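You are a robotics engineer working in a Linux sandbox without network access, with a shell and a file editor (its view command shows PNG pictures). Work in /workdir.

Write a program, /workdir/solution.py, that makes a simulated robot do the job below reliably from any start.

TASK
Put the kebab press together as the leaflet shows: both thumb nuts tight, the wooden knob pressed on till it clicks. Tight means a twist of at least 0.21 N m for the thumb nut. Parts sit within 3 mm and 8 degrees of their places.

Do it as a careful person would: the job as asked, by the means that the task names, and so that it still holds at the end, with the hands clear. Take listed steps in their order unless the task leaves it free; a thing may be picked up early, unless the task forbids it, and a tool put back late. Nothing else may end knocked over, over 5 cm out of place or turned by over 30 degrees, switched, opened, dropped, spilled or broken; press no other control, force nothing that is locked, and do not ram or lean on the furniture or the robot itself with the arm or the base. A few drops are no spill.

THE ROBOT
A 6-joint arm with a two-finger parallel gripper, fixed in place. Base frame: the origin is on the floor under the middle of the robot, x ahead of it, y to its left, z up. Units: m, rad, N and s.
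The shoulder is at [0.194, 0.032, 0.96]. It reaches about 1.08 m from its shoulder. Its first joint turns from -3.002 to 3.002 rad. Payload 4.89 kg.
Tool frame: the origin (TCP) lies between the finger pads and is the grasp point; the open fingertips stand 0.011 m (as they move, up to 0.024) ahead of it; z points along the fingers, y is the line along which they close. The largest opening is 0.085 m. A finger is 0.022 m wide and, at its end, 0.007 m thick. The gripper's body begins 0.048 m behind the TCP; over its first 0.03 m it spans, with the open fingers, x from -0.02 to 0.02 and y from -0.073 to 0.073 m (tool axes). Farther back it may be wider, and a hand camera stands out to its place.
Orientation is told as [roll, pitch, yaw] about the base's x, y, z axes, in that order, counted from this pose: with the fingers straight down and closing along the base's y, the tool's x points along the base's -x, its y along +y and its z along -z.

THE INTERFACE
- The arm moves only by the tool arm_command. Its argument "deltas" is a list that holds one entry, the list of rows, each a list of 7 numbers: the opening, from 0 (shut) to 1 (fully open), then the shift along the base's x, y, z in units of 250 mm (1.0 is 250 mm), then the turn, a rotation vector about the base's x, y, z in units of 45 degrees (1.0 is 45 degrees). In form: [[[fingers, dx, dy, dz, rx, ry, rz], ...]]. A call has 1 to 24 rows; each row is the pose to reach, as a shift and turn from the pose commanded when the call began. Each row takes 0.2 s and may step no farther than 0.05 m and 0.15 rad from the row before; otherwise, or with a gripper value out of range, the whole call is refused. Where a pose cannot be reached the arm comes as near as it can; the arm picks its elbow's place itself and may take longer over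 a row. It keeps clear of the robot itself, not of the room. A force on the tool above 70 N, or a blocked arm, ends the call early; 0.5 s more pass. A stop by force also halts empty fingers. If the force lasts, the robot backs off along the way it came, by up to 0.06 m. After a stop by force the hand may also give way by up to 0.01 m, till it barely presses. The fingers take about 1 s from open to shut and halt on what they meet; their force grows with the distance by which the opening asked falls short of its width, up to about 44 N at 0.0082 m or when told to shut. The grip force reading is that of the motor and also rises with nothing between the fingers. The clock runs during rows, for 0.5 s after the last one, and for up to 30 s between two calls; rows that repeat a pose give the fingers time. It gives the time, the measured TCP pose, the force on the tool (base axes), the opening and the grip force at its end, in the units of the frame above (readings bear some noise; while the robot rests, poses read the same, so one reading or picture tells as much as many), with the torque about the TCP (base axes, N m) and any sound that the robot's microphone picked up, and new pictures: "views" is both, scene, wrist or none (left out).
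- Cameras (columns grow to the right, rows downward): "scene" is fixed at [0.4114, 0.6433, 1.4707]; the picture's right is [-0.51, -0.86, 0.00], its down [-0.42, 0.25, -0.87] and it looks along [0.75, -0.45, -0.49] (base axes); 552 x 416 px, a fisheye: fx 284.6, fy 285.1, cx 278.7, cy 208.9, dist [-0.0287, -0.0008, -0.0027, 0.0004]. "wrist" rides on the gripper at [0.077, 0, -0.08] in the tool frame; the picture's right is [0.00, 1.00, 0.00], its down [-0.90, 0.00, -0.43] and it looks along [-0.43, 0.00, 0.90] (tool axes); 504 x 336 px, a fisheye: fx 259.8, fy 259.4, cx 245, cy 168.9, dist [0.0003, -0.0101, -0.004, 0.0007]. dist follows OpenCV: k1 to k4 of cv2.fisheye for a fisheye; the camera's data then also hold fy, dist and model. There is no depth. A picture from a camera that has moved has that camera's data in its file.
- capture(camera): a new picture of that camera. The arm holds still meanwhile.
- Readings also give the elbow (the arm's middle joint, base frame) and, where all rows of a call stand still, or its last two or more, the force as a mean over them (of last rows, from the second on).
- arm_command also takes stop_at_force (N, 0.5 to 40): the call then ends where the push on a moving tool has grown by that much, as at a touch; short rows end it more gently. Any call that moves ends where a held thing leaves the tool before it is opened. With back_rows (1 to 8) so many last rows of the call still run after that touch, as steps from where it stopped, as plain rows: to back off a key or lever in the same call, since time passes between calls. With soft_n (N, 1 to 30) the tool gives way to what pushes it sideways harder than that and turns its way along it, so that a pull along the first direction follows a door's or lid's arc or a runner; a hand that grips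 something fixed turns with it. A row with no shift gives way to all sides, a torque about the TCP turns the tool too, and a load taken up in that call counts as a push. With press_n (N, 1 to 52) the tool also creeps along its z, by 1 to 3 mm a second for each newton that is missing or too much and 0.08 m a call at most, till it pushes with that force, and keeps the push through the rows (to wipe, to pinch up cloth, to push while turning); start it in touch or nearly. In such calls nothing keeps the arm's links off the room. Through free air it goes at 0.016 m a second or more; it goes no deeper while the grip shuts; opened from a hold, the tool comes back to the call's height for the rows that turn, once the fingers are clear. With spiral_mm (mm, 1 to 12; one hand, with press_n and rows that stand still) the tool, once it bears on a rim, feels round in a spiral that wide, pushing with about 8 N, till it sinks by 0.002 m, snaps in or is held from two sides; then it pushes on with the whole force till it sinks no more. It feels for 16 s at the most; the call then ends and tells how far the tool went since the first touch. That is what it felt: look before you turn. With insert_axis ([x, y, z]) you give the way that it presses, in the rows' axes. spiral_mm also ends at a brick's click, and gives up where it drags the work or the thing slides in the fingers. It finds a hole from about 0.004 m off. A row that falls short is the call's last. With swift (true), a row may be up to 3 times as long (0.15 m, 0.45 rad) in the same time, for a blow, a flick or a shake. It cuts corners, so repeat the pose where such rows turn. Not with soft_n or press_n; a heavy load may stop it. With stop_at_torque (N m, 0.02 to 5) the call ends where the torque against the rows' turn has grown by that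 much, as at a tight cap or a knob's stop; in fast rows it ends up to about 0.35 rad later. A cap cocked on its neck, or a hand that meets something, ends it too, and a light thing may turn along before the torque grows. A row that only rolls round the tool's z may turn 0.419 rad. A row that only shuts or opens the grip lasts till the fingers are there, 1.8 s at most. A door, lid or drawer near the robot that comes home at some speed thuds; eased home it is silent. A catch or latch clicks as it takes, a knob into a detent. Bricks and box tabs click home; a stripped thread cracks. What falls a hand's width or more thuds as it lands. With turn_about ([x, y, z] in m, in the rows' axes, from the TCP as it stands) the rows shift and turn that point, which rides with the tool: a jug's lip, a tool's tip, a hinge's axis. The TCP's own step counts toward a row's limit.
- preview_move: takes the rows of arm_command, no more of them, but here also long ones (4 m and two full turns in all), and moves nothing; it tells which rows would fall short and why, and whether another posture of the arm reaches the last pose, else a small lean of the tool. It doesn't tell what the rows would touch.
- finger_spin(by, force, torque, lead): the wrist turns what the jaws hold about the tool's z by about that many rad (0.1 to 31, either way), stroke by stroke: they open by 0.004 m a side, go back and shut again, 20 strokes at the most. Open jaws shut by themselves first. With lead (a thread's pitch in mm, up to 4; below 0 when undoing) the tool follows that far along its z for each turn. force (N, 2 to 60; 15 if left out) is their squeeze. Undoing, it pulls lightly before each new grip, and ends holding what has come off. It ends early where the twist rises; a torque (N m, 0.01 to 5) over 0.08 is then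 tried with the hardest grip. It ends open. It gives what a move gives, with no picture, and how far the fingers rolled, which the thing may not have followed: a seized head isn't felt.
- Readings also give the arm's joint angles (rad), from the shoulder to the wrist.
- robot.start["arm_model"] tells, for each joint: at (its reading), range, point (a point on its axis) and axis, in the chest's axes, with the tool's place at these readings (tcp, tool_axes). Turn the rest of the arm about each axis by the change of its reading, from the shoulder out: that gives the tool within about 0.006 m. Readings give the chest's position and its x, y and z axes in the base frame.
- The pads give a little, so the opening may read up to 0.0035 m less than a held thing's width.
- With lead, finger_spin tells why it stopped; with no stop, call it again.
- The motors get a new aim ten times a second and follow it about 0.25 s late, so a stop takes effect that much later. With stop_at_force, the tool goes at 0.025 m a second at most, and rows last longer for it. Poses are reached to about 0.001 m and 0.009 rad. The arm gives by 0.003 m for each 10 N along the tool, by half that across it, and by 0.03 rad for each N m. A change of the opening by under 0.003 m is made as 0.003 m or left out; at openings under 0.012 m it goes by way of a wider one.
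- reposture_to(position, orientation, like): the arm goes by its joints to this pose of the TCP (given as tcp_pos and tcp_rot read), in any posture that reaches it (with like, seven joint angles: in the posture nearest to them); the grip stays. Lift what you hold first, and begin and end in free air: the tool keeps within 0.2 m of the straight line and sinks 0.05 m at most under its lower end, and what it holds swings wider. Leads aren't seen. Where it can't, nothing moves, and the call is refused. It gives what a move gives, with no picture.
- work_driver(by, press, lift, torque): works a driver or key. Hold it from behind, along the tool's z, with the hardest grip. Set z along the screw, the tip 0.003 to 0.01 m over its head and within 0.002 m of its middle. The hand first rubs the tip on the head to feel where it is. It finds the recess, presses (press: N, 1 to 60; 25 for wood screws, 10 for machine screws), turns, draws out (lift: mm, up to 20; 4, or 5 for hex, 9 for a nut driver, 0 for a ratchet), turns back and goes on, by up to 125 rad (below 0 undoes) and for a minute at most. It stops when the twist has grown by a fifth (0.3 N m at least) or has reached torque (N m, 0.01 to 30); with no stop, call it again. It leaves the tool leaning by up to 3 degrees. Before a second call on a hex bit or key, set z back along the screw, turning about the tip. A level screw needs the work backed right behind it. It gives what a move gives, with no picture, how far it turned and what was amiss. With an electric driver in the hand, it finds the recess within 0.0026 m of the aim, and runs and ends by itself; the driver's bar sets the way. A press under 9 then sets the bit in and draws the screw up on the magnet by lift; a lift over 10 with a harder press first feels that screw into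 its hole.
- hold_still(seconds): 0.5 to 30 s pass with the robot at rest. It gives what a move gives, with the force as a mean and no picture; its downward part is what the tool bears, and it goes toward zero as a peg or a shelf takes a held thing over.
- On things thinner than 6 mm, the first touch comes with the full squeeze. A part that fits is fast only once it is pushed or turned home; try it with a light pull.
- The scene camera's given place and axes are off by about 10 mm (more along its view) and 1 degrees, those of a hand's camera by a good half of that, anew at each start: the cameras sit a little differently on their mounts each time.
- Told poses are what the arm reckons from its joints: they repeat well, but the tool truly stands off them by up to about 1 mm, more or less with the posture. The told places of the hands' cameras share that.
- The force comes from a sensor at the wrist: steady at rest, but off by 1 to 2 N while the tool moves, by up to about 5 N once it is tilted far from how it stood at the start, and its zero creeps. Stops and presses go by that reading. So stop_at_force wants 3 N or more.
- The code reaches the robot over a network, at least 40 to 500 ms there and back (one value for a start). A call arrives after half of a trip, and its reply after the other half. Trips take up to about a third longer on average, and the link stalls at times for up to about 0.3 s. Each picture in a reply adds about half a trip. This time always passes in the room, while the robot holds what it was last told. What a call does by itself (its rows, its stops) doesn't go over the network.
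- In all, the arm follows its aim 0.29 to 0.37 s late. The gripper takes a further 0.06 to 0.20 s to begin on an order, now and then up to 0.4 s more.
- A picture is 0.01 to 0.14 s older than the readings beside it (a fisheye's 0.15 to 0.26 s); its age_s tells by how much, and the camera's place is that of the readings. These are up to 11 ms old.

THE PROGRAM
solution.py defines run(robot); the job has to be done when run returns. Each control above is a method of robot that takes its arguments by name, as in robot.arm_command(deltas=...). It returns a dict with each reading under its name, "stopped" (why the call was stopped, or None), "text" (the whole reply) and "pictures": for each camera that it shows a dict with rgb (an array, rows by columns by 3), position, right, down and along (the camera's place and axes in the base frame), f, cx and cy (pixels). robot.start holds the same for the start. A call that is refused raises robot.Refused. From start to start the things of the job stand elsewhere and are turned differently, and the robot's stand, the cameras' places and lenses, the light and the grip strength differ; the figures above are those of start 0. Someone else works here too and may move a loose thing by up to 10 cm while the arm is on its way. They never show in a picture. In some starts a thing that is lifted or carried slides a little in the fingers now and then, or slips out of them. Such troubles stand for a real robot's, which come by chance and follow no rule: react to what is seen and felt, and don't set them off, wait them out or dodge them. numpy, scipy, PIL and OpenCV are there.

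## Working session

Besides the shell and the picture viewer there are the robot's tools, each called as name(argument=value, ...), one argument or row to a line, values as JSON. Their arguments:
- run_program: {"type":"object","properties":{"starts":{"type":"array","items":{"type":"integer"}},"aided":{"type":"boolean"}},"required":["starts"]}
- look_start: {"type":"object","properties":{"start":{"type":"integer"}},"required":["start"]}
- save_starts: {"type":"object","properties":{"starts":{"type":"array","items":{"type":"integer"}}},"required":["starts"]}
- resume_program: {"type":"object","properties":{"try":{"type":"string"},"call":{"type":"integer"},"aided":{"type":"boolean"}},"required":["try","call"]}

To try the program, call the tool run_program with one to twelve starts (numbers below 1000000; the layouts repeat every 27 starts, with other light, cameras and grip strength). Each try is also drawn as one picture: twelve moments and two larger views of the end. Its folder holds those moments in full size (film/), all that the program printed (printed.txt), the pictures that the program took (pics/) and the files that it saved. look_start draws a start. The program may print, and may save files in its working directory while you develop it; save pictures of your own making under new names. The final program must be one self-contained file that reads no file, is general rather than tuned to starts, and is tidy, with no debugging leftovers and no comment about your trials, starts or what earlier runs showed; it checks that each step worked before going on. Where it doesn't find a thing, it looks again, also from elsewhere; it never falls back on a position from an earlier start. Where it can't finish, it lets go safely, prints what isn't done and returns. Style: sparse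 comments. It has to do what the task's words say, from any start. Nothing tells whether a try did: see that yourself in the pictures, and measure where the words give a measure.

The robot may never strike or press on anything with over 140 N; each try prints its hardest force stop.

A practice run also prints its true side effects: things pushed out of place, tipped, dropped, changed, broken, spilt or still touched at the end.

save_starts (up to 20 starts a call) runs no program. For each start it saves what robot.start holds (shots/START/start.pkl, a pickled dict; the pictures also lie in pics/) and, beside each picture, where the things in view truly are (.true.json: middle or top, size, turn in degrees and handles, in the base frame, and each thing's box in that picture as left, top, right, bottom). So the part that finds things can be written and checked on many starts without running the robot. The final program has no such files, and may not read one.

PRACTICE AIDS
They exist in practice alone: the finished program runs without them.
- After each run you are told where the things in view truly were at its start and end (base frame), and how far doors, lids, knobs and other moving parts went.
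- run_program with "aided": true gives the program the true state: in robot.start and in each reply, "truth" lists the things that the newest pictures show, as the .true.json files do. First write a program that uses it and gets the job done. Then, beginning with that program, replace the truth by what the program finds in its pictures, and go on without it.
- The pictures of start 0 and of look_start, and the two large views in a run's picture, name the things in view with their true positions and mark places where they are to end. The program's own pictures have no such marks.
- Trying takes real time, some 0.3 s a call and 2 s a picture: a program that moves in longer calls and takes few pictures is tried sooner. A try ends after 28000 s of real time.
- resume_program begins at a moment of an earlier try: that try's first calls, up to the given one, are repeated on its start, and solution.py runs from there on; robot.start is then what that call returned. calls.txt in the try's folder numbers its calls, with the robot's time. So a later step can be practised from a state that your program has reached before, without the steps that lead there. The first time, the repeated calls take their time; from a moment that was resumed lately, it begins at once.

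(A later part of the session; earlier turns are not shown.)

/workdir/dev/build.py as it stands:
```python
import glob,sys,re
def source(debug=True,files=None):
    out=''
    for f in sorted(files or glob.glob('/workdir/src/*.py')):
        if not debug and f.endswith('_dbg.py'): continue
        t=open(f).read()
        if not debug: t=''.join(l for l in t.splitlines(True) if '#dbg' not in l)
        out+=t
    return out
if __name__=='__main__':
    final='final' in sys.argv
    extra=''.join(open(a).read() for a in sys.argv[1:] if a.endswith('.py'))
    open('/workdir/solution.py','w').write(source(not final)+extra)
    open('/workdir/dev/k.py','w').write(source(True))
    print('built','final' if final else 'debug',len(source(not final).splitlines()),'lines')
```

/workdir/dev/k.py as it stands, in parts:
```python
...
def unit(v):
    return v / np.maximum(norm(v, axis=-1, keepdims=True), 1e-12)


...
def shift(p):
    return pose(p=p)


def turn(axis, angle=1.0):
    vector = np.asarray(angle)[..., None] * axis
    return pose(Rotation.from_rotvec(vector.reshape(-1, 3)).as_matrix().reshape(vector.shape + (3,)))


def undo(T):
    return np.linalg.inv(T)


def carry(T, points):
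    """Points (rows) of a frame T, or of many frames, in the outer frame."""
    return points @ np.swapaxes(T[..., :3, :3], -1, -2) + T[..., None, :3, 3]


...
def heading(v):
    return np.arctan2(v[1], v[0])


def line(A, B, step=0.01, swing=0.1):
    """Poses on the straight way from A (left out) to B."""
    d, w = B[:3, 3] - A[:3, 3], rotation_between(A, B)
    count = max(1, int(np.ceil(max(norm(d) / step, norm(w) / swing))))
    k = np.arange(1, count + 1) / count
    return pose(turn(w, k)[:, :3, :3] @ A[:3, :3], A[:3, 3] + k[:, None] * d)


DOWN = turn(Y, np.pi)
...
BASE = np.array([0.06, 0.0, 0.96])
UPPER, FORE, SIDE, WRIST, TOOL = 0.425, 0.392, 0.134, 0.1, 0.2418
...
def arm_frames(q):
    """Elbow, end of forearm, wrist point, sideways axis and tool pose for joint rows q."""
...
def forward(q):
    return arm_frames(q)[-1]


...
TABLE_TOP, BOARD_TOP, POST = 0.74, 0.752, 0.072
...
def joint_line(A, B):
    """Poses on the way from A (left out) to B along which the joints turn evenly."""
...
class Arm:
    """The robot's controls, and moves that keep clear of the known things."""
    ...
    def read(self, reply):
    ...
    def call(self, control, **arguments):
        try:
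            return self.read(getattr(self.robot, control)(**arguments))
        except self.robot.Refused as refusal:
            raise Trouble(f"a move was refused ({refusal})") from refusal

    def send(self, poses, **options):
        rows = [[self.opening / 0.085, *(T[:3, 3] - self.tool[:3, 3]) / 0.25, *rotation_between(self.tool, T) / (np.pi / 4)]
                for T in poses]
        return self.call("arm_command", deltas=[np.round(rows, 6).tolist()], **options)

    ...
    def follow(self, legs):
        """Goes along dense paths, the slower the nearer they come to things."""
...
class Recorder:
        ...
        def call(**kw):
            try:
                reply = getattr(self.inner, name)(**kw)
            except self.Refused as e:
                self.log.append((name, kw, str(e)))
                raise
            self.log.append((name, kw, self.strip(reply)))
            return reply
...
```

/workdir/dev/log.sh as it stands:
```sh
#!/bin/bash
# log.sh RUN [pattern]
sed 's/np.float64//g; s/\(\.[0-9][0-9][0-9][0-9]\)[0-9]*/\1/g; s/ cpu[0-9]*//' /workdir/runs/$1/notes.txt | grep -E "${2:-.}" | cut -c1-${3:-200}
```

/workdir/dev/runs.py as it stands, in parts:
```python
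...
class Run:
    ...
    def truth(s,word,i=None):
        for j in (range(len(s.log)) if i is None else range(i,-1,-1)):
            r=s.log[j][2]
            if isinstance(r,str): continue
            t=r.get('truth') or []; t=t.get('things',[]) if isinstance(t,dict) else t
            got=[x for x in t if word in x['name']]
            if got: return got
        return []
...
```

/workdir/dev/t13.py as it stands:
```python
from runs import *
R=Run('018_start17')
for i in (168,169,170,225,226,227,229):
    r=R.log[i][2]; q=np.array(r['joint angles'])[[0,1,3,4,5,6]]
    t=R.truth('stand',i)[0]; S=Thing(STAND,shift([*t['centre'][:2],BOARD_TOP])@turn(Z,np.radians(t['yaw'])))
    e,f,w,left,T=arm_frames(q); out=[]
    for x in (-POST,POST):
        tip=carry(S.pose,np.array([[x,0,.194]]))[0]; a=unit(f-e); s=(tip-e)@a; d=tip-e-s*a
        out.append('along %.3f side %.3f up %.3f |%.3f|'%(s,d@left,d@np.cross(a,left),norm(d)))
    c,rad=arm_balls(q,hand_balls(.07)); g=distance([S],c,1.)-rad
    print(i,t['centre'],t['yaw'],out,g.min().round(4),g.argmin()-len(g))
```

```bash
cd /workdir && dev/log.sh 018_start4 '.' 170 | awk -F'[][ ]' '$2>=213 && $2<=272' | grep -v 'confirm 0.[456]'; echo ======; dev/log.sh 018_start9 'TROUBLE|DROP|==|locate|seek|move over|DOUBT|SPIRAL|SLID|drag|stand' 150 | head -60; cat dev/pics.py dev/show.py dev/replay.py
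```

```text
[215 566s] seated [-0.1868 -0.745 ] [ 0.3186 -0.0683]
[215 566s] == thumb nut ((0.0007), (0.1035), (0,))
[217 573s] confirm 0.01 thumb nut [ 0.7302 -0.5839  0.76  ] t0 err[  4.2 -54.9  -0. ] tt0
[217 573s] TROUBLE the thumb nut is no longer there
[242 652s] confirm 0.01 thumb nut [ 0.7335 -0.5841  0.76  ] t0 err[  7.5 -55.1  -0. ] tt0
[242 652s] locate 0.52 thumb nut [ 0.726  -0.5298  0.76  ] t0 err[ 0.  -0.8 -0. ] tt0
[242 652s] == thumb nut ((0.0001), (0.1024), (0,))
[244 663s] confirm 0.21 thumb nut [ 0.7259 -0.5303  0.76  ] t0 err[-0.1 -1.3 -0. ] tt0
[244 663s] TROUBLE the thumb nut is no longer there
[268 740s] == thumb nut ((0.0012), (0.1036), (0,))
[270 748s] confirm 0.37 thumb nut [ 0.7265 -0.5303  0.76  ] t0 err[ 0.5 -1.3 -0. ] tt0
======
[18 57s] locate 0.25 stand [ 0.8592 -0.2406  0.849 ] t0 err[-8.8 -5.6 -0. ] tt0
[27 91s] seek 0.22 stand [ 0.8776 -0.2431  0.849 ] t0 err[ 9.6 -8.1 -0. ] tt0
[33 113s] locate 0.2 stand [ 0.8578 -0.2418  0.849 ] t0 err[-10.2  -6.8  -0. ] tt0
[74 250s] TROUBLE the stand is not in sight
[96 333s] locate 0.44 stand [ 0.8687 -0.2329  0.849 ] t0 err[0.7 2.1 0. ] tt0
[96 333s] locate 0.5 crossbar [0.781  0.0706 0.773 ] t0 err[1.  2.6 0. ] tt0
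[96 333s] locate 0.46 nozzle [ 0.6754 -0.3506  0.78  ] t0 err[0.4 1.4 0. ] tt0
[96 333s] locate 0.37 collar [ 0.5951 -0.1664  0.7548] t30 err[ 1.1  1.6 -0.2] tt31
[96 333s] locate 0.55 thumb nut [ 0.662 -0.516  0.76 ] t0 err[ 1.  2. -0.] tt0
[96 333s] locate 0.53 thumb nut [ 0.7271 -0.5099  0.76  ] t0 err[ 1.1  2.1 -0. ] tt0
[96 333s] locate 0.46 knob [ 0.7031 -0.6085  0.77  ] t0 err[ 1.1  2.5 -0. ] tt0
[96 333s] locate 0.47 yoke [0.8756 0.07   0.772 ] t0 err[0.6 2.  0. ] tt0
[96 333s] locate 0.6 spacer [ 0.6775 -0.0862  0.781 ] t0 err[0.5 1.8 0. ] tt0
[96 333s] locate 0.54 spacer [ 0.6464 -0.0042  0.781 ] t0 err[0.4 1.8 0. ] tt0
[96 333s] locate 0.4 piston [ 0.8382 -0.5377  0.8145] t0 err[1.2 1.3 0.5] tt0
[96 333s] locate 0.43 dish [ 0.7043 -0.2125  0.7635] t0 err[ 0.3  1.5 -0.5] tt0
[96 333s] locate 0.42 barrel [ 0.7948 -0.4329  0.7895] t0 err[0.8 2.1 0.5] tt0
[108 400s] stand stand [ 0.8687 -0.2333  0.849 ] t0 err[ 0.7  1.7 -0. ] tt0
[108 400s] drag [-0.0243  0.0089  0.    ] 0.9587
[112 418s] dragged F[7.5, -23.4, 1.1] M[-0.2, 0.29, -0.13] w0.0128  
[133 486s] confirm 0.25 stand [ 0.8505 -0.2313  0.849 ] t0 err[-0.5  3.7 -0. ] tt0
[139 502s] confirm 0.24 stand [ 0.8506 -0.2326  0.849 ] t0 err[-0.4  2.4 -0. ] tt0
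[139 502s] drag [-0.008  0.003  0.   ] 0.9524
[163 587s] confirm 0.25 stand [ 0.8505 -0.2321  0.849 ] t0 err[-0.5  2.9 -0. ] tt0
[169 604s] confirm 0.25 stand [ 0.8507 -0.2324  0.849 ] t0 err[-0.3  2.6 -0. ] tt0
[169 604s] drag [-0.0081  0.003   0.    ] 0.9512
[192 683s] confirm 0.26 stand [ 0.8507 -0.2326  0.849 ] t0 err[-0.3  2.4 -0. ] tt0
[198 699s] confirm 0.25 stand [ 0.8508 -0.2335  0.849 ] t0 err[-0.2  1.5 -0. ] tt0
[198 699s] == dish ((0.3805), (0.3408), (0,))
[206 725s] DROP dish [ 0.7904 -0.2853  0.9829]
[208 728s] TROUBLE the dish slipped
[208 728s] TROUBLE in empty_hand the dish slipped
[229 792s] confirm 0.24 stand [ 0.8514 -0.2348  0.849 ] t0 err[ 0.4  0.2 -0. ] tt0
[235 808s] confirm 0.24 stand [ 0.8506 -0.2337  0.849 ] t0 err[-0.4  1.3 -0. ] tt0
[235 808s] locate 0.23 dish [ 0.78   -0.2868  0.7609] t4 err[ -1.    1.2 -16.1] tt24
[235 808s] drag [-0.0088  0.0033  0.    ] 0.9508
[257 898s] confirm 0.24 stand [ 0.8509 -0.2321  0.849 ] t0 err[-0.1  2.9 -0. ] tt0
[263 914s] confirm 0.25 stand [ 0.851  -0.2323  0.849 ] t0 err[ 0.   2.7 -0. ] tt0
[263 914s] locate 0.24 dish [ 0.7795 -0.2871  0.7635] t0 err[ -1.5   0.9 -13.5] tt24
[263 914s] drag [-0.0083  0.0031  0.    ] 0.9520
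[287 1010s] confirm 0.23 stand [ 0.8505 -0.2304  0.849 ] t0 err[-0.5  4.6 -0. ] tt0
[293 1026s] confirm 0.25 stand [ 0.8512 -0.2299  0.849 ] t0 err[ 0.2  5.1 -0. ] tt0
[293 1026s] locate 0.23 dish [ 0.7802 -0.2867  0.7618] t4 err[ -0.8   1.3 -15.2] tt24
[302 1071s] seek 0.23 dish [ 0.7694 -0.2868  0.7635] t0 err[-11.6   1.2 -13.5] tt24
[309 1100s] locate 0.24 dish [ 0.8547 -0.5015  0.7635] t0 err[  73.7 -213.5  -13.5] tt24
[309 1100s] seek 0.19 dish [ 0.5662 -0.1156  0.7515] t0 err[-214.8  172.4  -25.5] tt24
[316 1126s] locate 0.39 dish [ 0.768  -0.2991  0.7635] t0 err[-13.  -11.1 -13.5] tt24
[316 1126s] == dish ((0.3854), (0.3541), (0,))
[318 1138s] TROUBLE the dish is no longer there
[338 1203s] confirm 0.24 stand [ 0.851  -0.2322  0.849 ] t0 err[ 0.   2.8 -0. ] tt0
[344 1218s] confirm 0.25 stand [ 0.8509 -0.2326  0.849 ] t0 err[-0.1  2.4 -0. ] tt0
[344 1218s] locate 0.29 dish [ 1.041  -0.0209  0.7515] t0 err[260.  267.1 -25.5] tt24
[344 1218s] drag [-0.0083  0.0031  0.    ] 0.9526
[367 1306s] confirm 0.24 stand [ 0.8502 -0.2321  0.849 ] t0 err[-0.8  2.9 -0. ] tt0
[373 1322s] confirm 0.24 stand [ 0.8503 -0.2324  0.849 ] t0 err[-0.7  2.6 -0. ] tt0
[373 1322s] locate 0.24 dish [ 0.7822 -0.2813  0.7635] t0 err[  1.2   6.7 -13.5] tt24
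[383 1369s] seek 0.31 dish [ 1.0431 -0.0118  0.7515] t0 err[262.1 276.2 -25.5] tt24
[391 1397s] locate 0.16 dish [ 1.139  -0.0004  0.7515] t0 err[358.  287.6 -25.5] tt24
[391 1397s] seek 0.24 dish [ 0.7695 -0.2921  0.7635] t0 err[-11.5  -4.1 -13.5] tt24
[398 1426s] locate 0.22 dish [ 0.777  -0.2865  0.7635] t0 err[ -4.    1.5 -13.5] tt24
"""pics.py RUN call,call.. | a-b"""
from replay import *
d='/workdir/runs/'+sys.argv[1]; log=json.load(open(d+'/log.json'))
has=[i for i,(n,k,r) in enumerate(log) if not isinstance(r,str) and 'wrist' in r['pictures']]
calls=[i for i in has if int(sys.argv[2].split('-')[0])<=i<=int(sys.argv[2].split('-')[1])] if '-' in sys.argv[2] else [int(c) for c in sys.argv[2].split(',')]
grid([cv2.imread(picfile(d,log,i)) for i in calls],4 if len(calls)>4 else 2,labels=calls)
"""show.py RUN call[,call..] [half] : crops of pictures with the job's model at that moment"""
from replay import *
import io,contextlib
name=sys.argv[1]; calls=[int(c) for c in sys.argv[2].split(',')]; half=int(sys.argv[3]) if sys.argv[3:] else 110
ims=[]; labs=[]; last={}
snap=K.Arm.snap; send=K.Arm.send
def spy(self):
    v=snap(self); last['v']=v; last['i']=len(self.robot.log)-1; return v
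def spy2(self,*a,**k):
    if last.get('i') in calls and last['i']==len(self.robot.log)-1:
        v=last['v']; sc=500/2/half; p=carry(v.tool,np.array([[0,0,0.035]]))[0]
        ims.append(crop(overlay(v,[],sc),v,p,half,sc)); labs.append(last['i'])
        im=overlay(v,[t for t in self.scenery if t.kind is not LEAFLET],sc); ims.append(crop(im,v,p,half,sc)); labs.append('')
    return send(self,*a,**k)
K.Arm.snap=spy; K.Arm.send=spy2
with contextlib.redirect_stdout(io.StringIO()) as f: replay(name,max(calls)+1)
print([l for l in f.getvalue().split('\n') if 'DIVERGED' in l])
grid(ims,4 if len(ims)>2 else 2,labels=labs)
"""Offline replay of a debug run: python3 replay.py RUN  (diverges silently if the program changed)"""
from u import *
class End(BaseException): pass
def picfile(d,log,i,c='wrist'):
    n=sum(1 for _,_,r in log[:i] if not isinstance(r,str) and c in r['pictures'])
    return sorted(glob.glob(d+'/pics/*_%s.png'%c),key=lambda f:int(os.path.basename(f).split('_')[0]))[n]
class Replay:
    class Refused(Exception): pass
    def __init__(s,d,stop=None):
        s.d=d; s.log=json.load(open(d+'/log.json')); s.i=0; s.stop=stop or len(s.log)-1; s.start=s.full(0); s.warned=False
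    def full(s,i):
        r=dict(s.log[i][2]); r['pictures']={c:{**p,'rgb':cv2.imread(picfile(s.d,s.log,i,c))[...,::-1].copy()} for c,p in r['pictures'].items()}
        return r
    def __getattr__(s,name):
        def call(**kw):
            s.i+=1
            if s.i>s.stop: raise End
            n,k,r=s.log[s.i]
            if not s.warned and (n!=name or 'deltas' in k and (np.shape(k['deltas'])!=np.shape(kw['deltas']) or abs(np.array(k['deltas'])-kw['deltas']).max()>.01)):
                print('DIVERGED at',s.i); s.warned=True
            if isinstance(r,str): raise s.Refused(r)
            return s.full(s.i)
        return call
def replay(name,stop=None):
    jobs=[]; init=K.Job.__init__
    def spy(self,robot): jobs.append(self); init(self,robot)
    K.Job.__init__=spy
    try: K.run(Replay('/workdir/runs/'+name,stop))
    except End: pass
    return jobs[0]
if __name__=='__main__': replay(sys.argv[1],int(sys.argv[2]) if sys.argv[2:] else None)
```

```bash
cd /workdir && export OMP_NUM_THREADS=1 OPENBLAS_NUM_THREADS=1; python3 dev/pics.py 018_start4 217,244,270; ls runs/018_start17 runs/018_start17/film
```

```text
runs/018_start17:
calls.txt
film
film.png
log.json
notes.txt
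pics
printed.txt
solution.py

runs/018_start17/film:
00_0s.png
01_46s.png
02_132s.png
03_193s.png
04_282s.png
05_396s.png
06_615s.png
07_865s.png
08_1075s.png
09_1262s.png
10_1565s.png
11_1822s.png
```

View /workdir/tmp/m.png

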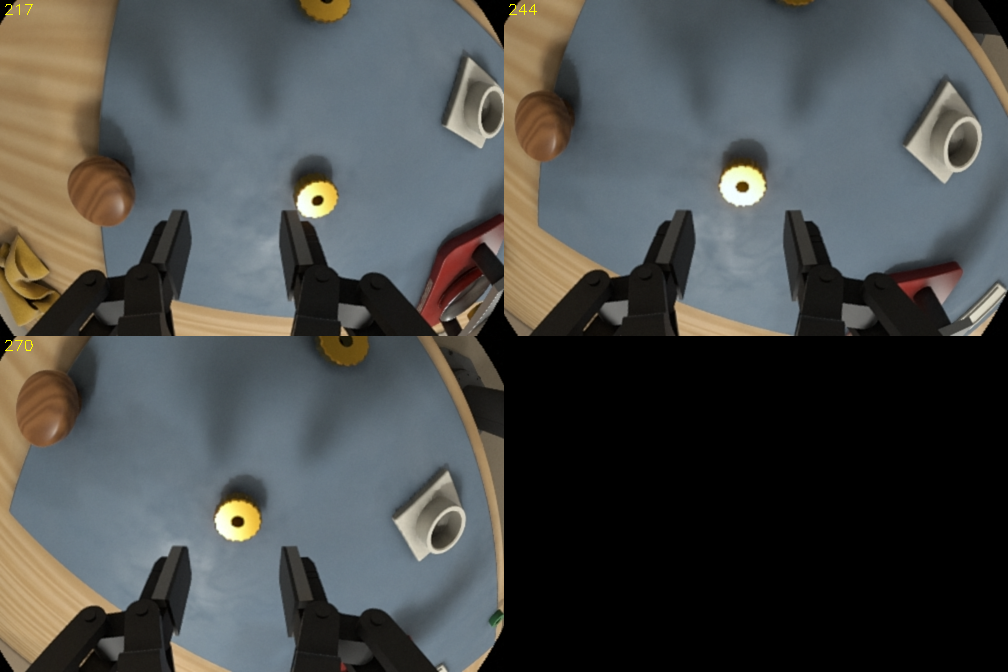

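```bash
cd /workdir && export OMP_NUM_THREADS=1 OPENBLAS_NUM_THREADS=1; dev/log.sh 018_start9 'mount' 150;  python3 dev/pics.py 018_start9 114-139
```

```text
[96 333s] mount [ 5.4  5.2  4.7 -9.3 12.5  2.5]
[108 400s] mount [ 5.3  5.5  5.  -8.4 12.7  2.4]
```

View /workdir/tmp/m.png

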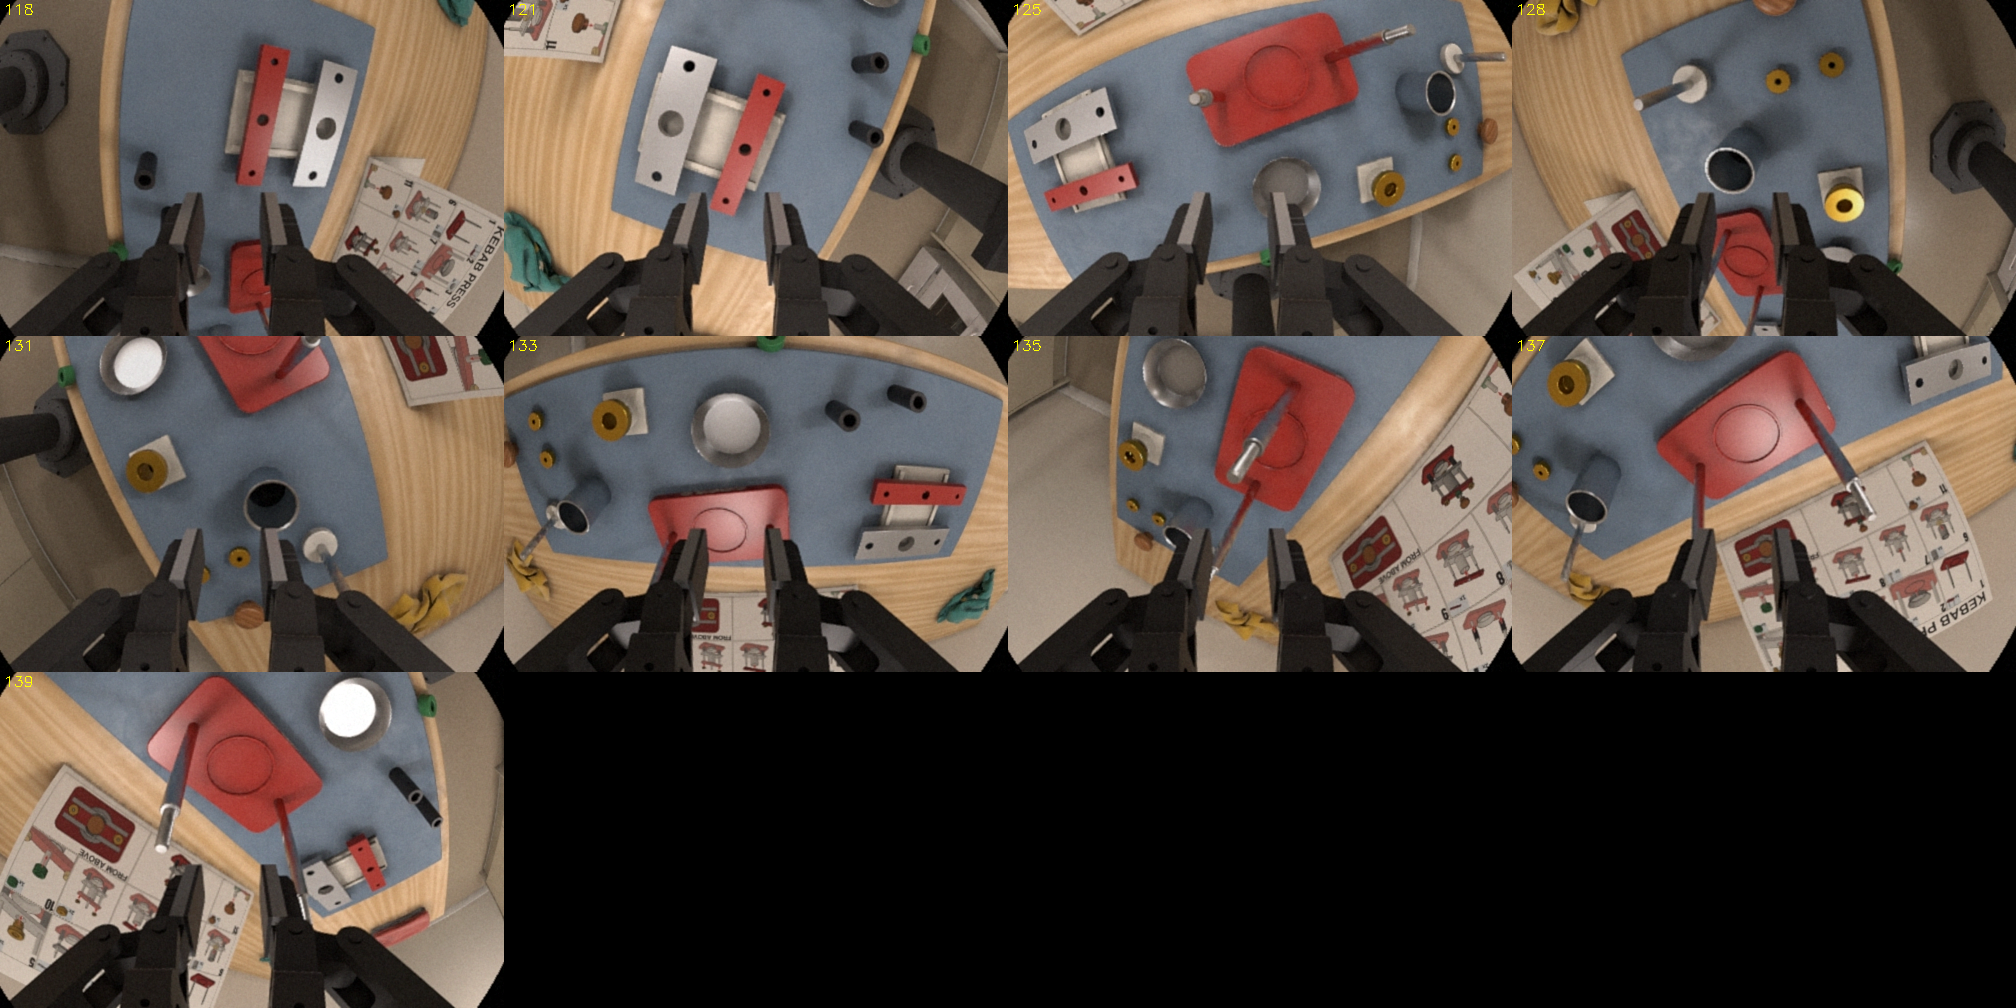

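```bash
cd /workdir/dev && export OMP_NUM_THREADS=1 OPENBLAS_NUM_THREADS=1; python3 t13.py; cat calls.py; python3 calls.py 018_start17 164 174; python3 calls.py 018_start17 221 231; python3 - <<'E'
import json
l=json.load(open('/workdir/runs/018_start17/log.json'))
print(json.dumps(l[0][2]['arm_model'])[:1500])
E
```

```text
168 [0.827, -0.253, 0.849] 118.0 ['along 0.466 side 0.006 up -0.040 |0.040|', 'along 0.358 side 0.099 up -0.060 |0.116|'] 0.0217 -4
169 [0.822, -0.265, 0.849] 126.0 ['along 0.456 side -0.012 up -0.022 |0.025|', 'along 0.337 side 0.066 up -0.039 |0.077|'] 0.0207 -6
170 [0.822, -0.265, 0.849] 126.0 ['along 0.482 side 0.009 up -0.061 |0.062|', 'along 0.361 side 0.085 up -0.083 |0.119|'] 0.0441 -5
225 [0.818, -0.266, 0.849] 124.0 ['along 0.467 side -0.005 up -0.040 |0.040|', 'along 0.350 side 0.076 up -0.062 |0.098|'] 0.029 -6
226 [0.818, -0.269, 0.85] 125.0 ['along 0.454 side -0.019 up -0.013 |0.023|', 'along 0.336 side 0.061 up -0.033 |0.069|'] 0.0162 -8
227 [0.814, -0.276, 0.849] 130.0 ['along 0.456 side -0.021 up -0.014 |0.025|', 'along 0.331 side 0.049 up -0.034 |0.059|'] 0.0151 -11
229 [0.814, -0.276, 0.849] 130.0 ['along 0.458 side -0.022 up -0.040 |0.045|', 'along 0.333 side 0.048 up -0.056 |0.073|'] 0.0295 -10
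"""calls.py RUN a b"""
import json,sys,numpy as np
np.set_printoptions(precision=3,suppress=True,linewidth=200)
L=json.load(open('/workdir/runs/%s/log.json'%sys.argv[1]))
for i in range(int(sys.argv[2]),min(len(L),int(sys.argv[3])+1)):
    n,k,r=L[i]
    if isinstance(r,str): print(i,'REFUSED',r[:150]); continue
    d=np.array(k['deltas'][0]) if 'deltas' in k else np.zeros((1,7))
    print(i,len(d),d[-1,1:4]*.25,'->',r['tcp_pos'],r['tcp_rot'],'q',np.array(r['joint angles'])[[0,1,3,4,5,6]],'F',r['force'],'w',r['width'],(r['stopped'] or '')[:70])
164 7 [-0.013  0.001  0.048] -> [0.8467, -0.3161, 0.9468] [-0.005, -0.262, -0.024] q [-0.579  0.789  1.044  2.058  1.438 -0.539] F [-0.8, -0.3, -0.7] w 0.0388 
165 2 [0. 0. 0.] -> [0.8467, -0.3161, 0.9467] [-0.004, -0.262, -0.024] q [-0.579  0.789  1.044  2.058  1.438 -0.539] F [-0.7, -0.4, -0.9] w 0.0388 
166 19 [ 0.179  0.178 -0.117] -> [1.0248, -0.1382, 0.8292] [-0.066, -0.522, 0.815] q [-0.393  1.269  0.494  2.03   1.114 -1.127] F [-1.9, -0.1, 0.3] w 0.072 
167 2 [0. 0. 0.] -> [1.0248, -0.1382, 0.8295] [-0.066, -0.522, 0.815] q [-0.393  1.269  0.492  2.03   1.114 -1.127] F [-1.9, 0.0, 0.4] w 0.072 
168 2 [ 0.006  0.005 -0.013] -> [1.0314, -0.1326, 0.8161] [-0.066, -0.522, 0.815] q [-0.384  1.307  0.449  2.028  1.117 -1.117] F [-2.2, -0.2, 0.1] w 0.072 
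169 9 [ 0.013  0.011 -0.03 ] -> [1.0458, -0.1229, 0.7974] [-0.084, -0.525, 0.833] q [-0.368  1.396  0.321  2.007  1.119 -1.112] F [-1.8, 0.1, 0.0] w 0.072 stopped in row 9: the arm was blocked (forearm on something outside); 
170 6 [-0.02  -0.016  0.043] -> [1.0257, -0.1394, 0.8409] [-0.084, -0.527, 0.833] q [-0.393  1.253  0.499  2.032  1.112 -1.138] F [-2.1, 0.3, 0.0] w 0.072 
171 8 [-0.02   0.003  0.179] -> [1.0063, -0.1365, 1.0194] [-0.084, -0.525, 0.833] q [-0.398  1.112  0.325  1.714  1.11  -1.143] F [-2.2, 0.1, 0.0] w 0.072 
172 22 [-0.066  0.117 -0.027] -> [0.9404, -0.0201, 0.9929] [0.213, -0.026, -1.758] q [-0.168  0.894  0.724  1.831  1.6    1.583] F [-0.7, -0.5, -0.7] w 0.072 
173 7 [-0.014  0.015 -0.001] -> [0.927, -0.0055, 0.9923] [0.223, -0.002, -2.124] q [-0.136  0.86   0.785  1.848  1.663  1.979] F [-0.7, -0.6, -0.6] w 0.072 
174 2 [0. 0. 0.] -> [0.9271, -0.0055, 0.9922] [0.223, -0.002, -2.124] q [-0.136  0.86   0.785  1.848  1.663  1.979] F [-0.3, -0.7, -0.2] w 0.072 
221 15 [ 0.019 -0.058 -0.002] -> [0.7818, -0.3094, 0.9868] [-0.086, -0.342, 1.091] q [-0.686  0.679  1.094  1.789  1.22  -1.759] F [-1.8, 0.0, 0.0] w 0.0268 
222 2 [0. 0. 0.] -> [0.7818, -0.3094, 0.9868] [-0.086, -0.34, 1.091] q [-0.686  0.679  1.094  1.789  1.22  -1.759] F [-2.0, 0.0, -0.1] w 0.0268 
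223 15 [ 0.244  0.172 -0.157] -> [1.0251, -0.1378, 0.8293] [-0.066, -0.52, 0.824] q [-0.391  1.272  0.483  2.019  1.112 -1.136] F [-2.2, 0.3, -0.1] w 0.0724 
224 2 [0. 0. 0.] -> [1.0251, -0.1379, 0.8292] [-0.066, -0.52, 0.824] q [-0.391  1.272  0.483  2.019  1.112 -1.136] F [-2.3, 0.4, 0.2] w 0.0724 
225 2 [ 0.006  0.005 -0.013] -> [1.0311, -0.1324, 0.8163] [-0.066, -0.52, 0.815] q [-0.382  1.306  0.45   2.028  1.117 -1.117] F [-2.0, -0.2, 0.3] w 0.0724 
226 9 [ 0.014  0.011 -0.03 ] -> [1.0451, -0.1206, 0.7913] [-0.08, -0.53, 0.823] q [-0.367  1.393  0.347  2.033  1.117 -1.1  ] F [-2.1, 0.0, 0.3] w 0.0724 
227 4 [0. 0. 0.] -> [1.0451, -0.1224, 0.7896] [-0.073, -0.527, 0.82] q [-0.368  1.396  0.339  2.025  1.117 -1.101] F [-1.7, 0.0, 0.2] w 0.0583 stopped in row 1: the arm was blocked; the commanded pose is now the m
228 2 [0. 0. 0.] -> [1.045, -0.1223, 0.7896] [-0.073, -0.529, 0.82] q [-0.368  1.396  0.34   2.025  1.117 -1.101] F [-2.7, -0.2, 0.2] w 0.0583 
229 6 [0.    0.    0.025] -> [1.0455, -0.122, 0.8136] [-0.073, -0.527, 0.82] q [-0.367  1.374  0.323  1.986  1.119 -1.101] F [-2.0, 0.0, -3.1] w 0.0583 
230 22 [-0.234 -0.141  0.206] -> [0.8106, -0.2626, 1.0203] [0.0, -0.522, -1.045] q [-0.415  0.581  1.319  2.335  1.868  0.564] F [1.4, -0.9, -4.0] w 0.0583 
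231 6 [ 0.001  0.    -0.037] -> [0.8116, -0.2622, 0.9831] [0.002, -0.525, -1.039] q [-0.415  0.614  1.37   2.426  1.866  0.555] F [1.0, -1.1, -3.4] w 0.0583 
{"at": [-1.3364, 0.13858, 0.0, 1.69157, 1.8305, 1.57045, -1.33605], "range": [[-2.96706, 2.96706], [-1.65806, 1.95477], [0.0, 0.0], [0.03491, 2.86234], [-1.15192, 4.76475], [-2.96706, 2.96706], [-3.05433, 3.05433]], "point": [[0.06, 0.0, 0.0], [0.1942, 0.032, 0.0], [0.1942, 0.032, 0.0], [0.0804, -0.0555, 0.4209], [0.1684, -0.424, 0.3204], [0.292, -0.3945, 0.3204], [0.3152, -0.4918, 0.2204]], "axis": [[0.0, 0.0, 1.0], [0.9727, 0.2322, 0.0], [0.0, 0.0, 0.0], [0.9727, 0.2322, 0.0], [-0.9727, -0.2322, 0.0], [-0.2322, 0.9727, -0.0004], [0.0004, -0.0003, -1.0]], "slides": [false, false, false, false, false, false, false], "tcp": [0.3153, -0.4918, 0.0784], "tool_axes": [[-1.0, 0.0004, -0.0004], [0.0004, 1.0, -0.0003], [0.0004, -0.0003, -1.0]]}
```

View /workdir/runs/018_start17/film.png

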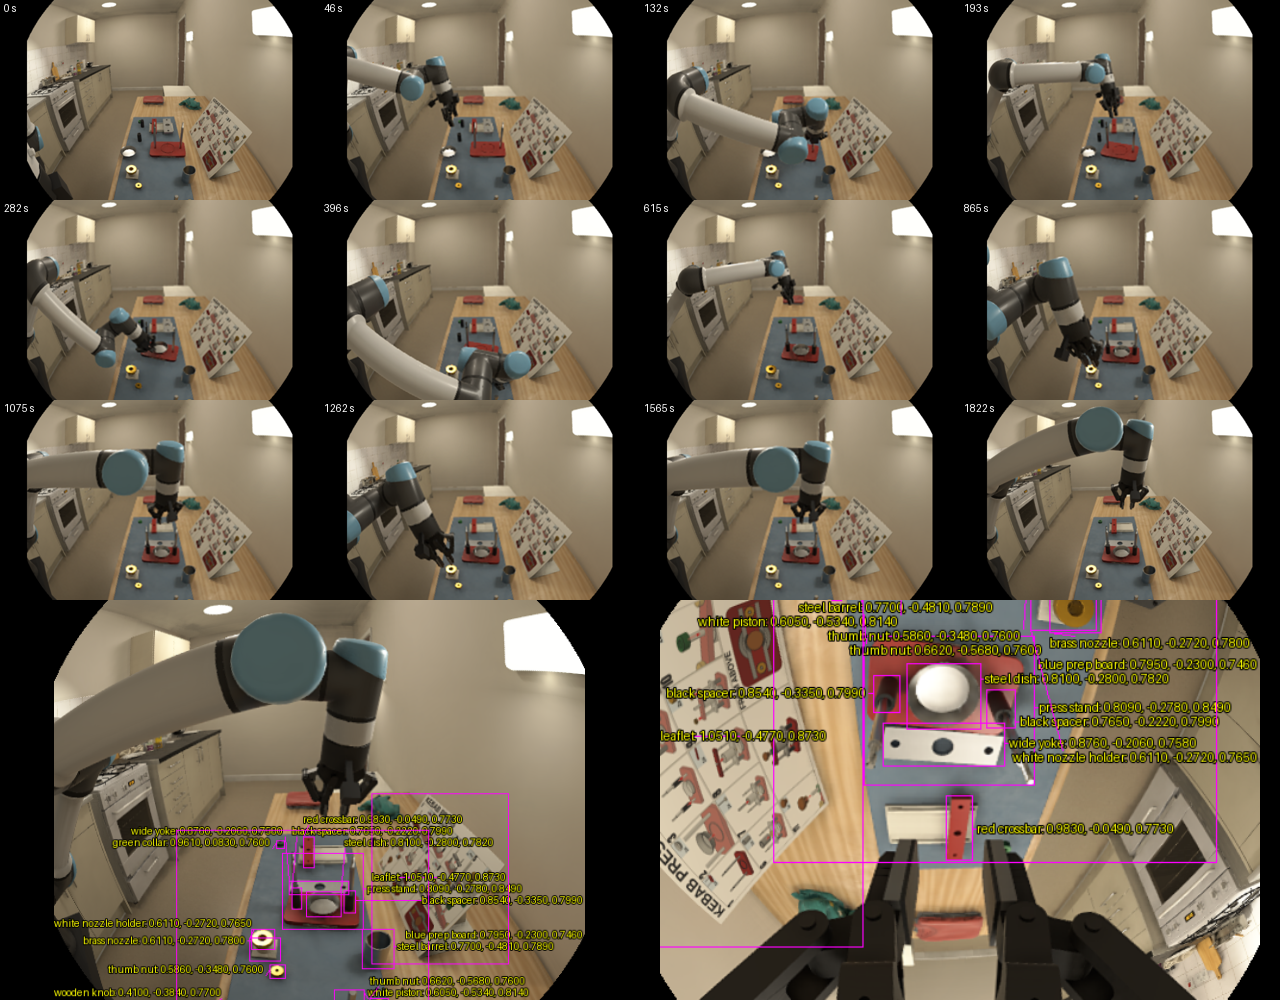

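```bash
cd /workdir/dev && export OMP_NUM_THREADS=1 OPENBLAS_NUM_THREADS=1; python3 - <<'E'
from runs import *
R=Run('018_start17')
for i in list(range(163,172))+list(range(223,231)):
    t=R.truth('stand',i)[0]; r=R.log[i][2]
    print(i,t['centre'],t['yaw'],t['tilt'],t.get('foot_top_z'),r.get('elbow'),arm_frames(np.array(r['joint angles'])[[0,1,3,4,5,6]])[0].round(3))
print(R.log[169][2]['text'][:600]); print(R.log[227][2]['text'][:600])
print(R.truth('stand',169))
E
cat t9.py; cat probe.py
```

```text
163 [0.827, -0.253, 0.849] 118.0 0 [0.752, 0.946] [0.335, -0.1679, 1.2382] [ 0.331 -0.174  1.238]
164 [0.827, -0.253, 0.849] 118.0 0 [0.752, 0.946] [0.3159, -0.1591, 1.2588] [ 0.312 -0.165  1.259]
165 [0.827, -0.253, 0.849] 118.0 0 [0.752, 0.946] [0.3159, -0.1591, 1.2588] [ 0.312 -0.165  1.259]
166 [0.827, -0.253, 0.849] 118.0 0 [0.752, 0.946] [0.4379, -0.149, 1.0869] [ 0.435 -0.155  1.086]
167 [0.827, -0.253, 0.849] 118.0 0 [0.752, 0.946] [0.438, -0.1481, 1.087] [ 0.435 -0.155  1.086]
168 [0.827, -0.253, 0.849] 118.0 0 [0.752, 0.946] [0.4431, -0.147, 1.071] [ 0.44  -0.154  1.071]
169 [0.822, -0.265, 0.849] 126.0 0 [0.752, 0.946] [0.4529, -0.1441, 1.0338] [ 0.451 -0.151  1.034]
170 [0.822, -0.265, 0.849] 126.0 0 [0.752, 0.946] [0.436, -0.1477, 1.0931] [ 0.433 -0.155  1.093]
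171 [0.822, -0.265, 0.849] 126.0 0 [0.752, 0.946] [0.414, -0.1409, 1.1483] [ 0.411 -0.148  1.148]
223 [0.818, -0.266, 0.849] 124.0 0 [0.752, 0.946] [0.4381, -0.1492, 1.0851] [ 0.436 -0.155  1.085]
224 [0.818, -0.266, 0.849] 124.0 0 [0.752, 0.946] [0.4381, -0.1492, 1.0851] [ 0.436 -0.155  1.085]
225 [0.818, -0.266, 0.849] 124.0 0 [0.752, 0.946] [0.4431, -0.147, 1.0712] [ 0.441 -0.153  1.071]
226 [0.818, -0.269, 0.85] 125.0 1 [0.752, 0.949] [0.4528, -0.1431, 1.0349] [ 0.45  -0.15   1.035]
227 [0.814, -0.276, 0.849] 130.0 0 [0.752, 0.946] [0.4531, -0.144, 1.0341] [ 0.451 -0.151  1.034]
228 [0.814, -0.276, 0.849] 130.0 0 [0.752, 0.946] [0.4531, -0.144, 1.0341] [ 0.451 -0.151  1.034]
229 [0.814, -0.276, 0.849] 130.0 0 [0.752, 0.946] [0.4508, -0.143, 1.0429] [ 0.449 -0.15   1.043]
230 [0.814, -0.276, 0.849] 130.0 0 [0.752, 0.946] [0.276, -0.088, 1.315] [ 0.273 -0.094  1.315]
clock: 514.7
tcp_pos: [1.0458, -0.1229, 0.7974]
tcp_rot: [-0.084, -0.525, 0.833]
force: [-1.8, 0.1, 0.0]
moment: [-0.03, -0.22, -0.06]
width: 0.072
grasp_force: 0.0
joint angles: [-0.368, 1.396, 0.0, 0.321, 2.007, 1.119, -1.112]
elbow: [0.4529, -0.1441, 1.0338]
joints allow a turn about the tool's z of: [4.014, -1.92]
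the forearm leant on something, up to 58 N
chest position: [-0.0004, -0.0, 0.9599]
chest axes: [[1.0, 0.0, 0.0003], [0.0, 1.0, -0.0002], [-0.0003, 0.0002, 1.0]]
hardest press of base, trunk or arm so far: 49 N
stops so far: 1
stopped in row 9: the arm was blocked (forearm on some
clock: 689.7
tcp_pos: [1.0451, -0.1224, 0.7896]
tcp_rot: [-0.073, -0.527, 0.82]
force: [-1.7, 0.0, 0.2]
mean force: [-2.06, 0.27, 0.45]
moment: [-0.09, -0.4, -0.13]
width: 0.0583
grasp_force: 28.0
joint angles: [-0.368, 1.396, 0.0, 0.339, 2.025, 1.117, -1.101]
elbow: [0.4531, -0.144, 1.0341]
joints allow a turn about the tool's z of: [4.014, -1.92]
the forearm leant on something, up to 38 N
chest position: [-0.0001, 0.0, 0.96]
chest axes: [[1.0, 0.0, 0.0], [0.0, 1.0, 0.0], [0.0, 0.0, 1.0]]
hardest press of base, trunk or arm so far: 49 N
stops so far: 2
stopped in row 1: the arm was blocked; t
[{'name': 'press stand', 'centre': [0.822, -0.265, 0.849], 'size': [0.2, 0.124, 0.194], 'yaw': 126.0, 'tilt': 0, 'foot_top_z': [0.752, 0.946]}]
from u import *
class Fake(Hand):
    def __init__(s): s.tool=shift([.5,0,1.05])@DOWN; s.width=s.opening=.085; s.held=None
STEPS=[(DISH,0,18,18,21),(SPACER,-1,18,83,194),(SPACER,1,18,83,194),(YOKE,0,76,121,194),(NOZZLE,0,60,60,88),(BARREL,0,88,88,100),(PISTON,0,100,100,163),(BAR,0,163,163,225),(NUT,-1,177,190,194),(NUT,1,177,190,194),(COLLAR,0,177,177,225),(KNOB,0,213,213,225)]
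for s in [int(a) for a in sys.argv[1:]] or range(27):
    T,B=full_truth(s); h=Fake(); t0=time.time()
    h.things=[Thing(TABLE,shift((TABLE_TOP-.1)*Z)),B,Thing(LEAFLET,B.pose@shift([-0.075,0.275,0])@turn(X,-0.4))]+T
    st=[t for t in T if t.kind is STAND][0]; loose=list(T); out=[]
    r=max(norm((p-BASE)[:2]) for p in carry(st.pose,np.array([[-.072,0,0],[.072,0,0]])))
    if r>.862: st.pose=shift(unit((BASE-st.place)*[1,1,0])*min(r-.85,.045))@st.pose
    for k,side,seat,rel,top in STEPS:
        c=[t for t in loose if t.kind is k]
        if not c: continue
        p=c[0]; loose.remove(p)
        pl=h.plan(p,st.pose@shift([side*POST,0,rel/1000]),np.linspace(0,(top-rel)/1000+.012,4),k is NUT)
        if pl is None: out.append(k.name[-6:]+' NONE(r%.2f t%.0f)'%(norm((p.place-BASE)[:2]),np.degrees(np.arccos(p.pose[2,2]))))
        elif sum(h.cost[:2])>.6 or h.cost[2][0]: out.append('%s %.1f+%.1f p%.0f%s'%(k.name[-6:],*h.cost[:2],np.degrees(np.arccos(min(1,abs(pl[0][2,2])))),' cant%.2f'%h.cost[2][1] if h.cost[2][0] else ''))
        p.pose=st.pose@shift([side*POST,0,seat/1000])
    print(s,'%.0fs'%(time.time()-t0),'; '.join(out),flush=True)


def run(robot):
    arm = Arm(robot)
    cam = np.array(robot.start["pictures"]["scene"]["position"])
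    R = arm.tool[:3, :3]
    arm.follow([line(arm.tool, pose(R, [arm.tool[0, 3], arm.tool[1, 3], 1.06]))])
    arm.follow([line(arm.tool, pose(R, [cam[0] + 0.17, cam[1] + 0.17, 1.06]))])
    for k in np.arange(0.16, -0.001, -0.02):
        r = arm.send(line(arm.tool, pose(R, [cam[0] + k, cam[1] + k, 1.06]), 0.004), stop_at_force=6)
        print(round(k, 2), r["tcp_pos"], r["force"], r["stopped"], [l for l in r["text"].split("\n") if "reach" in l or "leant" in l])
        if r["stopped"]:
            break
```

```bash
cd /workdir && cat > dev/probe.py <<'E'


def run(robot):
    arm = Arm(robot)
    np.set_printoptions(precision=3, suppress=True)

    def stand(r):
        t = r["truth"]
        t = t.get("things", []) if isinstance(t, dict) else t
        t = [x for x in t if "stand" in x["name"]]
        return t[0] if t else None

    def tips(t):
        return carry(shift([*t["centre"][:2], BOARD_TOP]) @ turn(Z, np.radians(t["yaw"])), np.array([[-POST, 0, .194], [POST, 0, .194]]))

    def joints(tip, da, ds, dz):
        w = tip - BASE
        out = np.sqrt(w[0] ** 2 + w[1] ** 2 - ds ** 2)
        q1 = np.arctan2(w[1], w[0]) - np.arctan2(ds, out)
        a, b = out - da, w[2] + dz
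        q3 = np.arccos((a * a + b * b - UPPER ** 2 - FORE ** 2) / (2 * UPPER * FORE))
        q2 = np.arctan2(a, b) - np.arctan2(FORE * np.sin(q3), UPPER + FORE * np.cos(q3))
        return np.array([q1, q2, q3, q2 + q3, -1.57, 0])

    t = stand(robot.start)
    print(t)
    q = joints(tips(t)[0], 0, 0, 0.2)
    T = forward(q)
    arm.call("reposture_to", position=T[:3, 3].tolist(), orientation=Rotation.from_matrix((T @ undo(DOWN))[:3, :3]).as_euler("xyz").tolist(), like=[q[0], q[1], 0, *q[2:]])
    print(arm.reply["joint angles"], q)
    for ds, da in [(s, a) for s in (0.007, -0.03, 0.05, 0.1, 0.134) for a in (-0.12, -0.06, -0.03, 0, 0.03, 0.05, 0.065)] + [(0.134, 0.1), (0.134, 0.13), (-0.055, 0), (0.165, 0), (0.165, 0.1)]:
        t = stand(arm.reply) or t
        both = sorted(tips(t), key=lambda p: heading(p - BASE))
        tip = both[0 if ds > 0.07 else 1]
        for rows in (line(arm.tool, shift(0.06 * Z) @ arm.tool, 0.03), None):
            arm.send(rows if rows is not None else line(arm.tool, forward(joints(tip, da, ds, 0.13)), 0.03))
        top = 0.085 if da > -0.05 else 0.06
        arm.send(line(arm.tool, forward(joints(tip, da, ds, top)), 0.02))
        hit = None
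        for dz in np.arange(top, -0.03, -0.003):
            r = arm.send([forward(joints(tip, da, ds, dz))])
            n = stand(r) or t
            if "leant" in r["text"] or r["stopped"] or n["centre"] != t["centre"] or n["yaw"] != t["yaw"]:
                hit = [l for l in r["text"].split("\n") if "leant" in l], n["centre"] != t["centre"]
                break
        e, f, w, left, _ = arm_frames(np.array(r["joint angles"])[[0, 1, 3, 4, 5, 6]])
        a = unit(f - e)
        d = tip - f
        print(ds, da, "dz %.3f" % (f[2] - tip[2]), "forearm frame", np.array([d @ a, d @ left, d @ np.cross(a, left)]), hit)
E
python3 dev/build.py dev/probe.py
```

```text
built debug 1535 lines
```

run_program(
  starts=[0],
  aided=true,
)

```text
start 0: the program crashed; ended at 0 s after 1 calls; force stops 0; side effects: none; picture: runs/022_start0/film.png
truly, at the start (base frame, m): press stand middle [0.753, -0.302, 0.849], turned -90.0 degrees; steel dish middle [0.611, -0.302, 0.764], turned -90.0 degrees; black spacer middle [0.634, -0.131, 0.781], turned 136.0 degrees; black spacer middle [0.585, -0.136, 0.781], turned 95.0 degrees; wide yoke middle [0.822, -0.041, 0.772], turned -90.0 degrees; brass nozzle middle [0.623, -0.462, 0.78], turned -90.0 degrees; steel barrel middle [0.717, -0.473, 0.789], turned -156.0 degrees; white piston middle [0.843, -0.559, 0.814], turned 100.0 degrees; red crossbar middle [0.727, -0.042, 0.773], turned -90.0 degrees; green collar middle [0.741, -0.169, 0.76], turned -160.0 degrees; thumb nut middle [0.877, -0.363, 0.76], turned 124.0 degrees; thumb nut middle [0.886, -0.479, 0.76], turned 50.0 degrees; wooden knob middle [0.573, -0.595, 0.77], turned 101.0 degrees; white nozzle holder middle [0.623, -0.462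, 0.765], turned -90.0 degrees
truly, at the end (base frame, m): press stand middle [0.753, -0.302, 0.849], turned -90.0 degrees; steel dish middle [0.611, -0.302, 0.764], turned -90.0 degrees; black spacer middle [0.634, -0.131, 0.781], turned 136.0 degrees; black spacer middle [0.585, -0.136, 0.781], turned 95.0 degrees; wide yoke middle [0.822, -0.041, 0.772], turned -90.0 degrees; brass nozzle middle [0.623, -0.462, 0.78], turned -90.0 degrees; steel barrel middle [0.717, -0.473, 0.789], turned -156.0 degrees; white piston middle [0.843, -0.559, 0.814], turned 100.0 degrees; red crossbar middle [0.727, -0.042, 0.773], turned -90.0 degrees; green collar middle [0.741, -0.169, 0.76], turned -160.0 degrees; thumb nut middle [0.877, -0.363, 0.76], turned 124.0 degrees; thumb nut middle [0.886, -0.479, 0.76], turned 50.0 degrees; wooden knob middle [0.573, -0.595, 0.77], turned 101.0 degrees; white nozzle holder middle [0.623, -0.462, 0.765], turned -90.0 degrees
{'name': 'press stand', 'centre': [0.753, -0.302, 0.849], 'size': [0.2, 0.124, 0.194], 'yaw': -90.0, 'tilt': 0, 'foot_top_z': [0.752, 0.946]}
Traceback (most recent call last):
  File "solution.py", line 726, in call
    return self.read(getattr(self.robot, control)(**arguments))
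                     ~~~~~~~~~~~~~~~~~~~~~~~~~~~~^^^^^^^^^^^^^
Refused: it found no way there; nothing moved

The above exception was the direct cause of the following exception:

Traceback (most recent call last):
  File "solution.py", line 1564, in run
    arm.call("reposture_to", position=T[:3, 3].tolist(), orientation=Rotation.from_matrix((T @ undo(DOWN))[:3, :3]).as_euler("xyz").tolist(), like=[q[0], q[1], 0, *q[2:]])
    ~~~~~~~~^^^^^^^^^^^^^^^^^^^^^^^^^^^^^^^^^^^^^^^^^^^^^^^^^^^^^^^^^^^^^^^^^^^^^^^^^^^^^^^^^^^^^^^^^^^^^^^^^^^^^^^^^^^^^^^^^^^^^^^^^^^^^^^^^^^^^^^^^^^^^^^^^^^^^^^^^^^^^^^
  File "solution.py", line 728, in call
    raise Trouble(f"a move was refused ({refusal})") from refusal
<run_path>.Trouble: a move was refused (it found no way there; nothing moved)
```

```bash
cd /workdir && python3 - <<'E'
p='dev/probe.py'; s=open(p).read()
s=s.replace("q2 + q3, -1.57, 0]","q2 + q3 + 0.6, 0.6, 0]")
i=s.index('    arm.call("reposture_to"'); j=s.index('    print(arm.reply["joint')
s=s[:i]+'    arm.follow([line(arm.tool, shift(0.15*Z) @ arm.tool)])\n    arm.follow([joint_line(arm.tool, T)])\n'+s[j:]
open(p,'w').write(s)
E
python3 dev/build.py dev/probe.py
```

```text
built debug 1535 lines
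```

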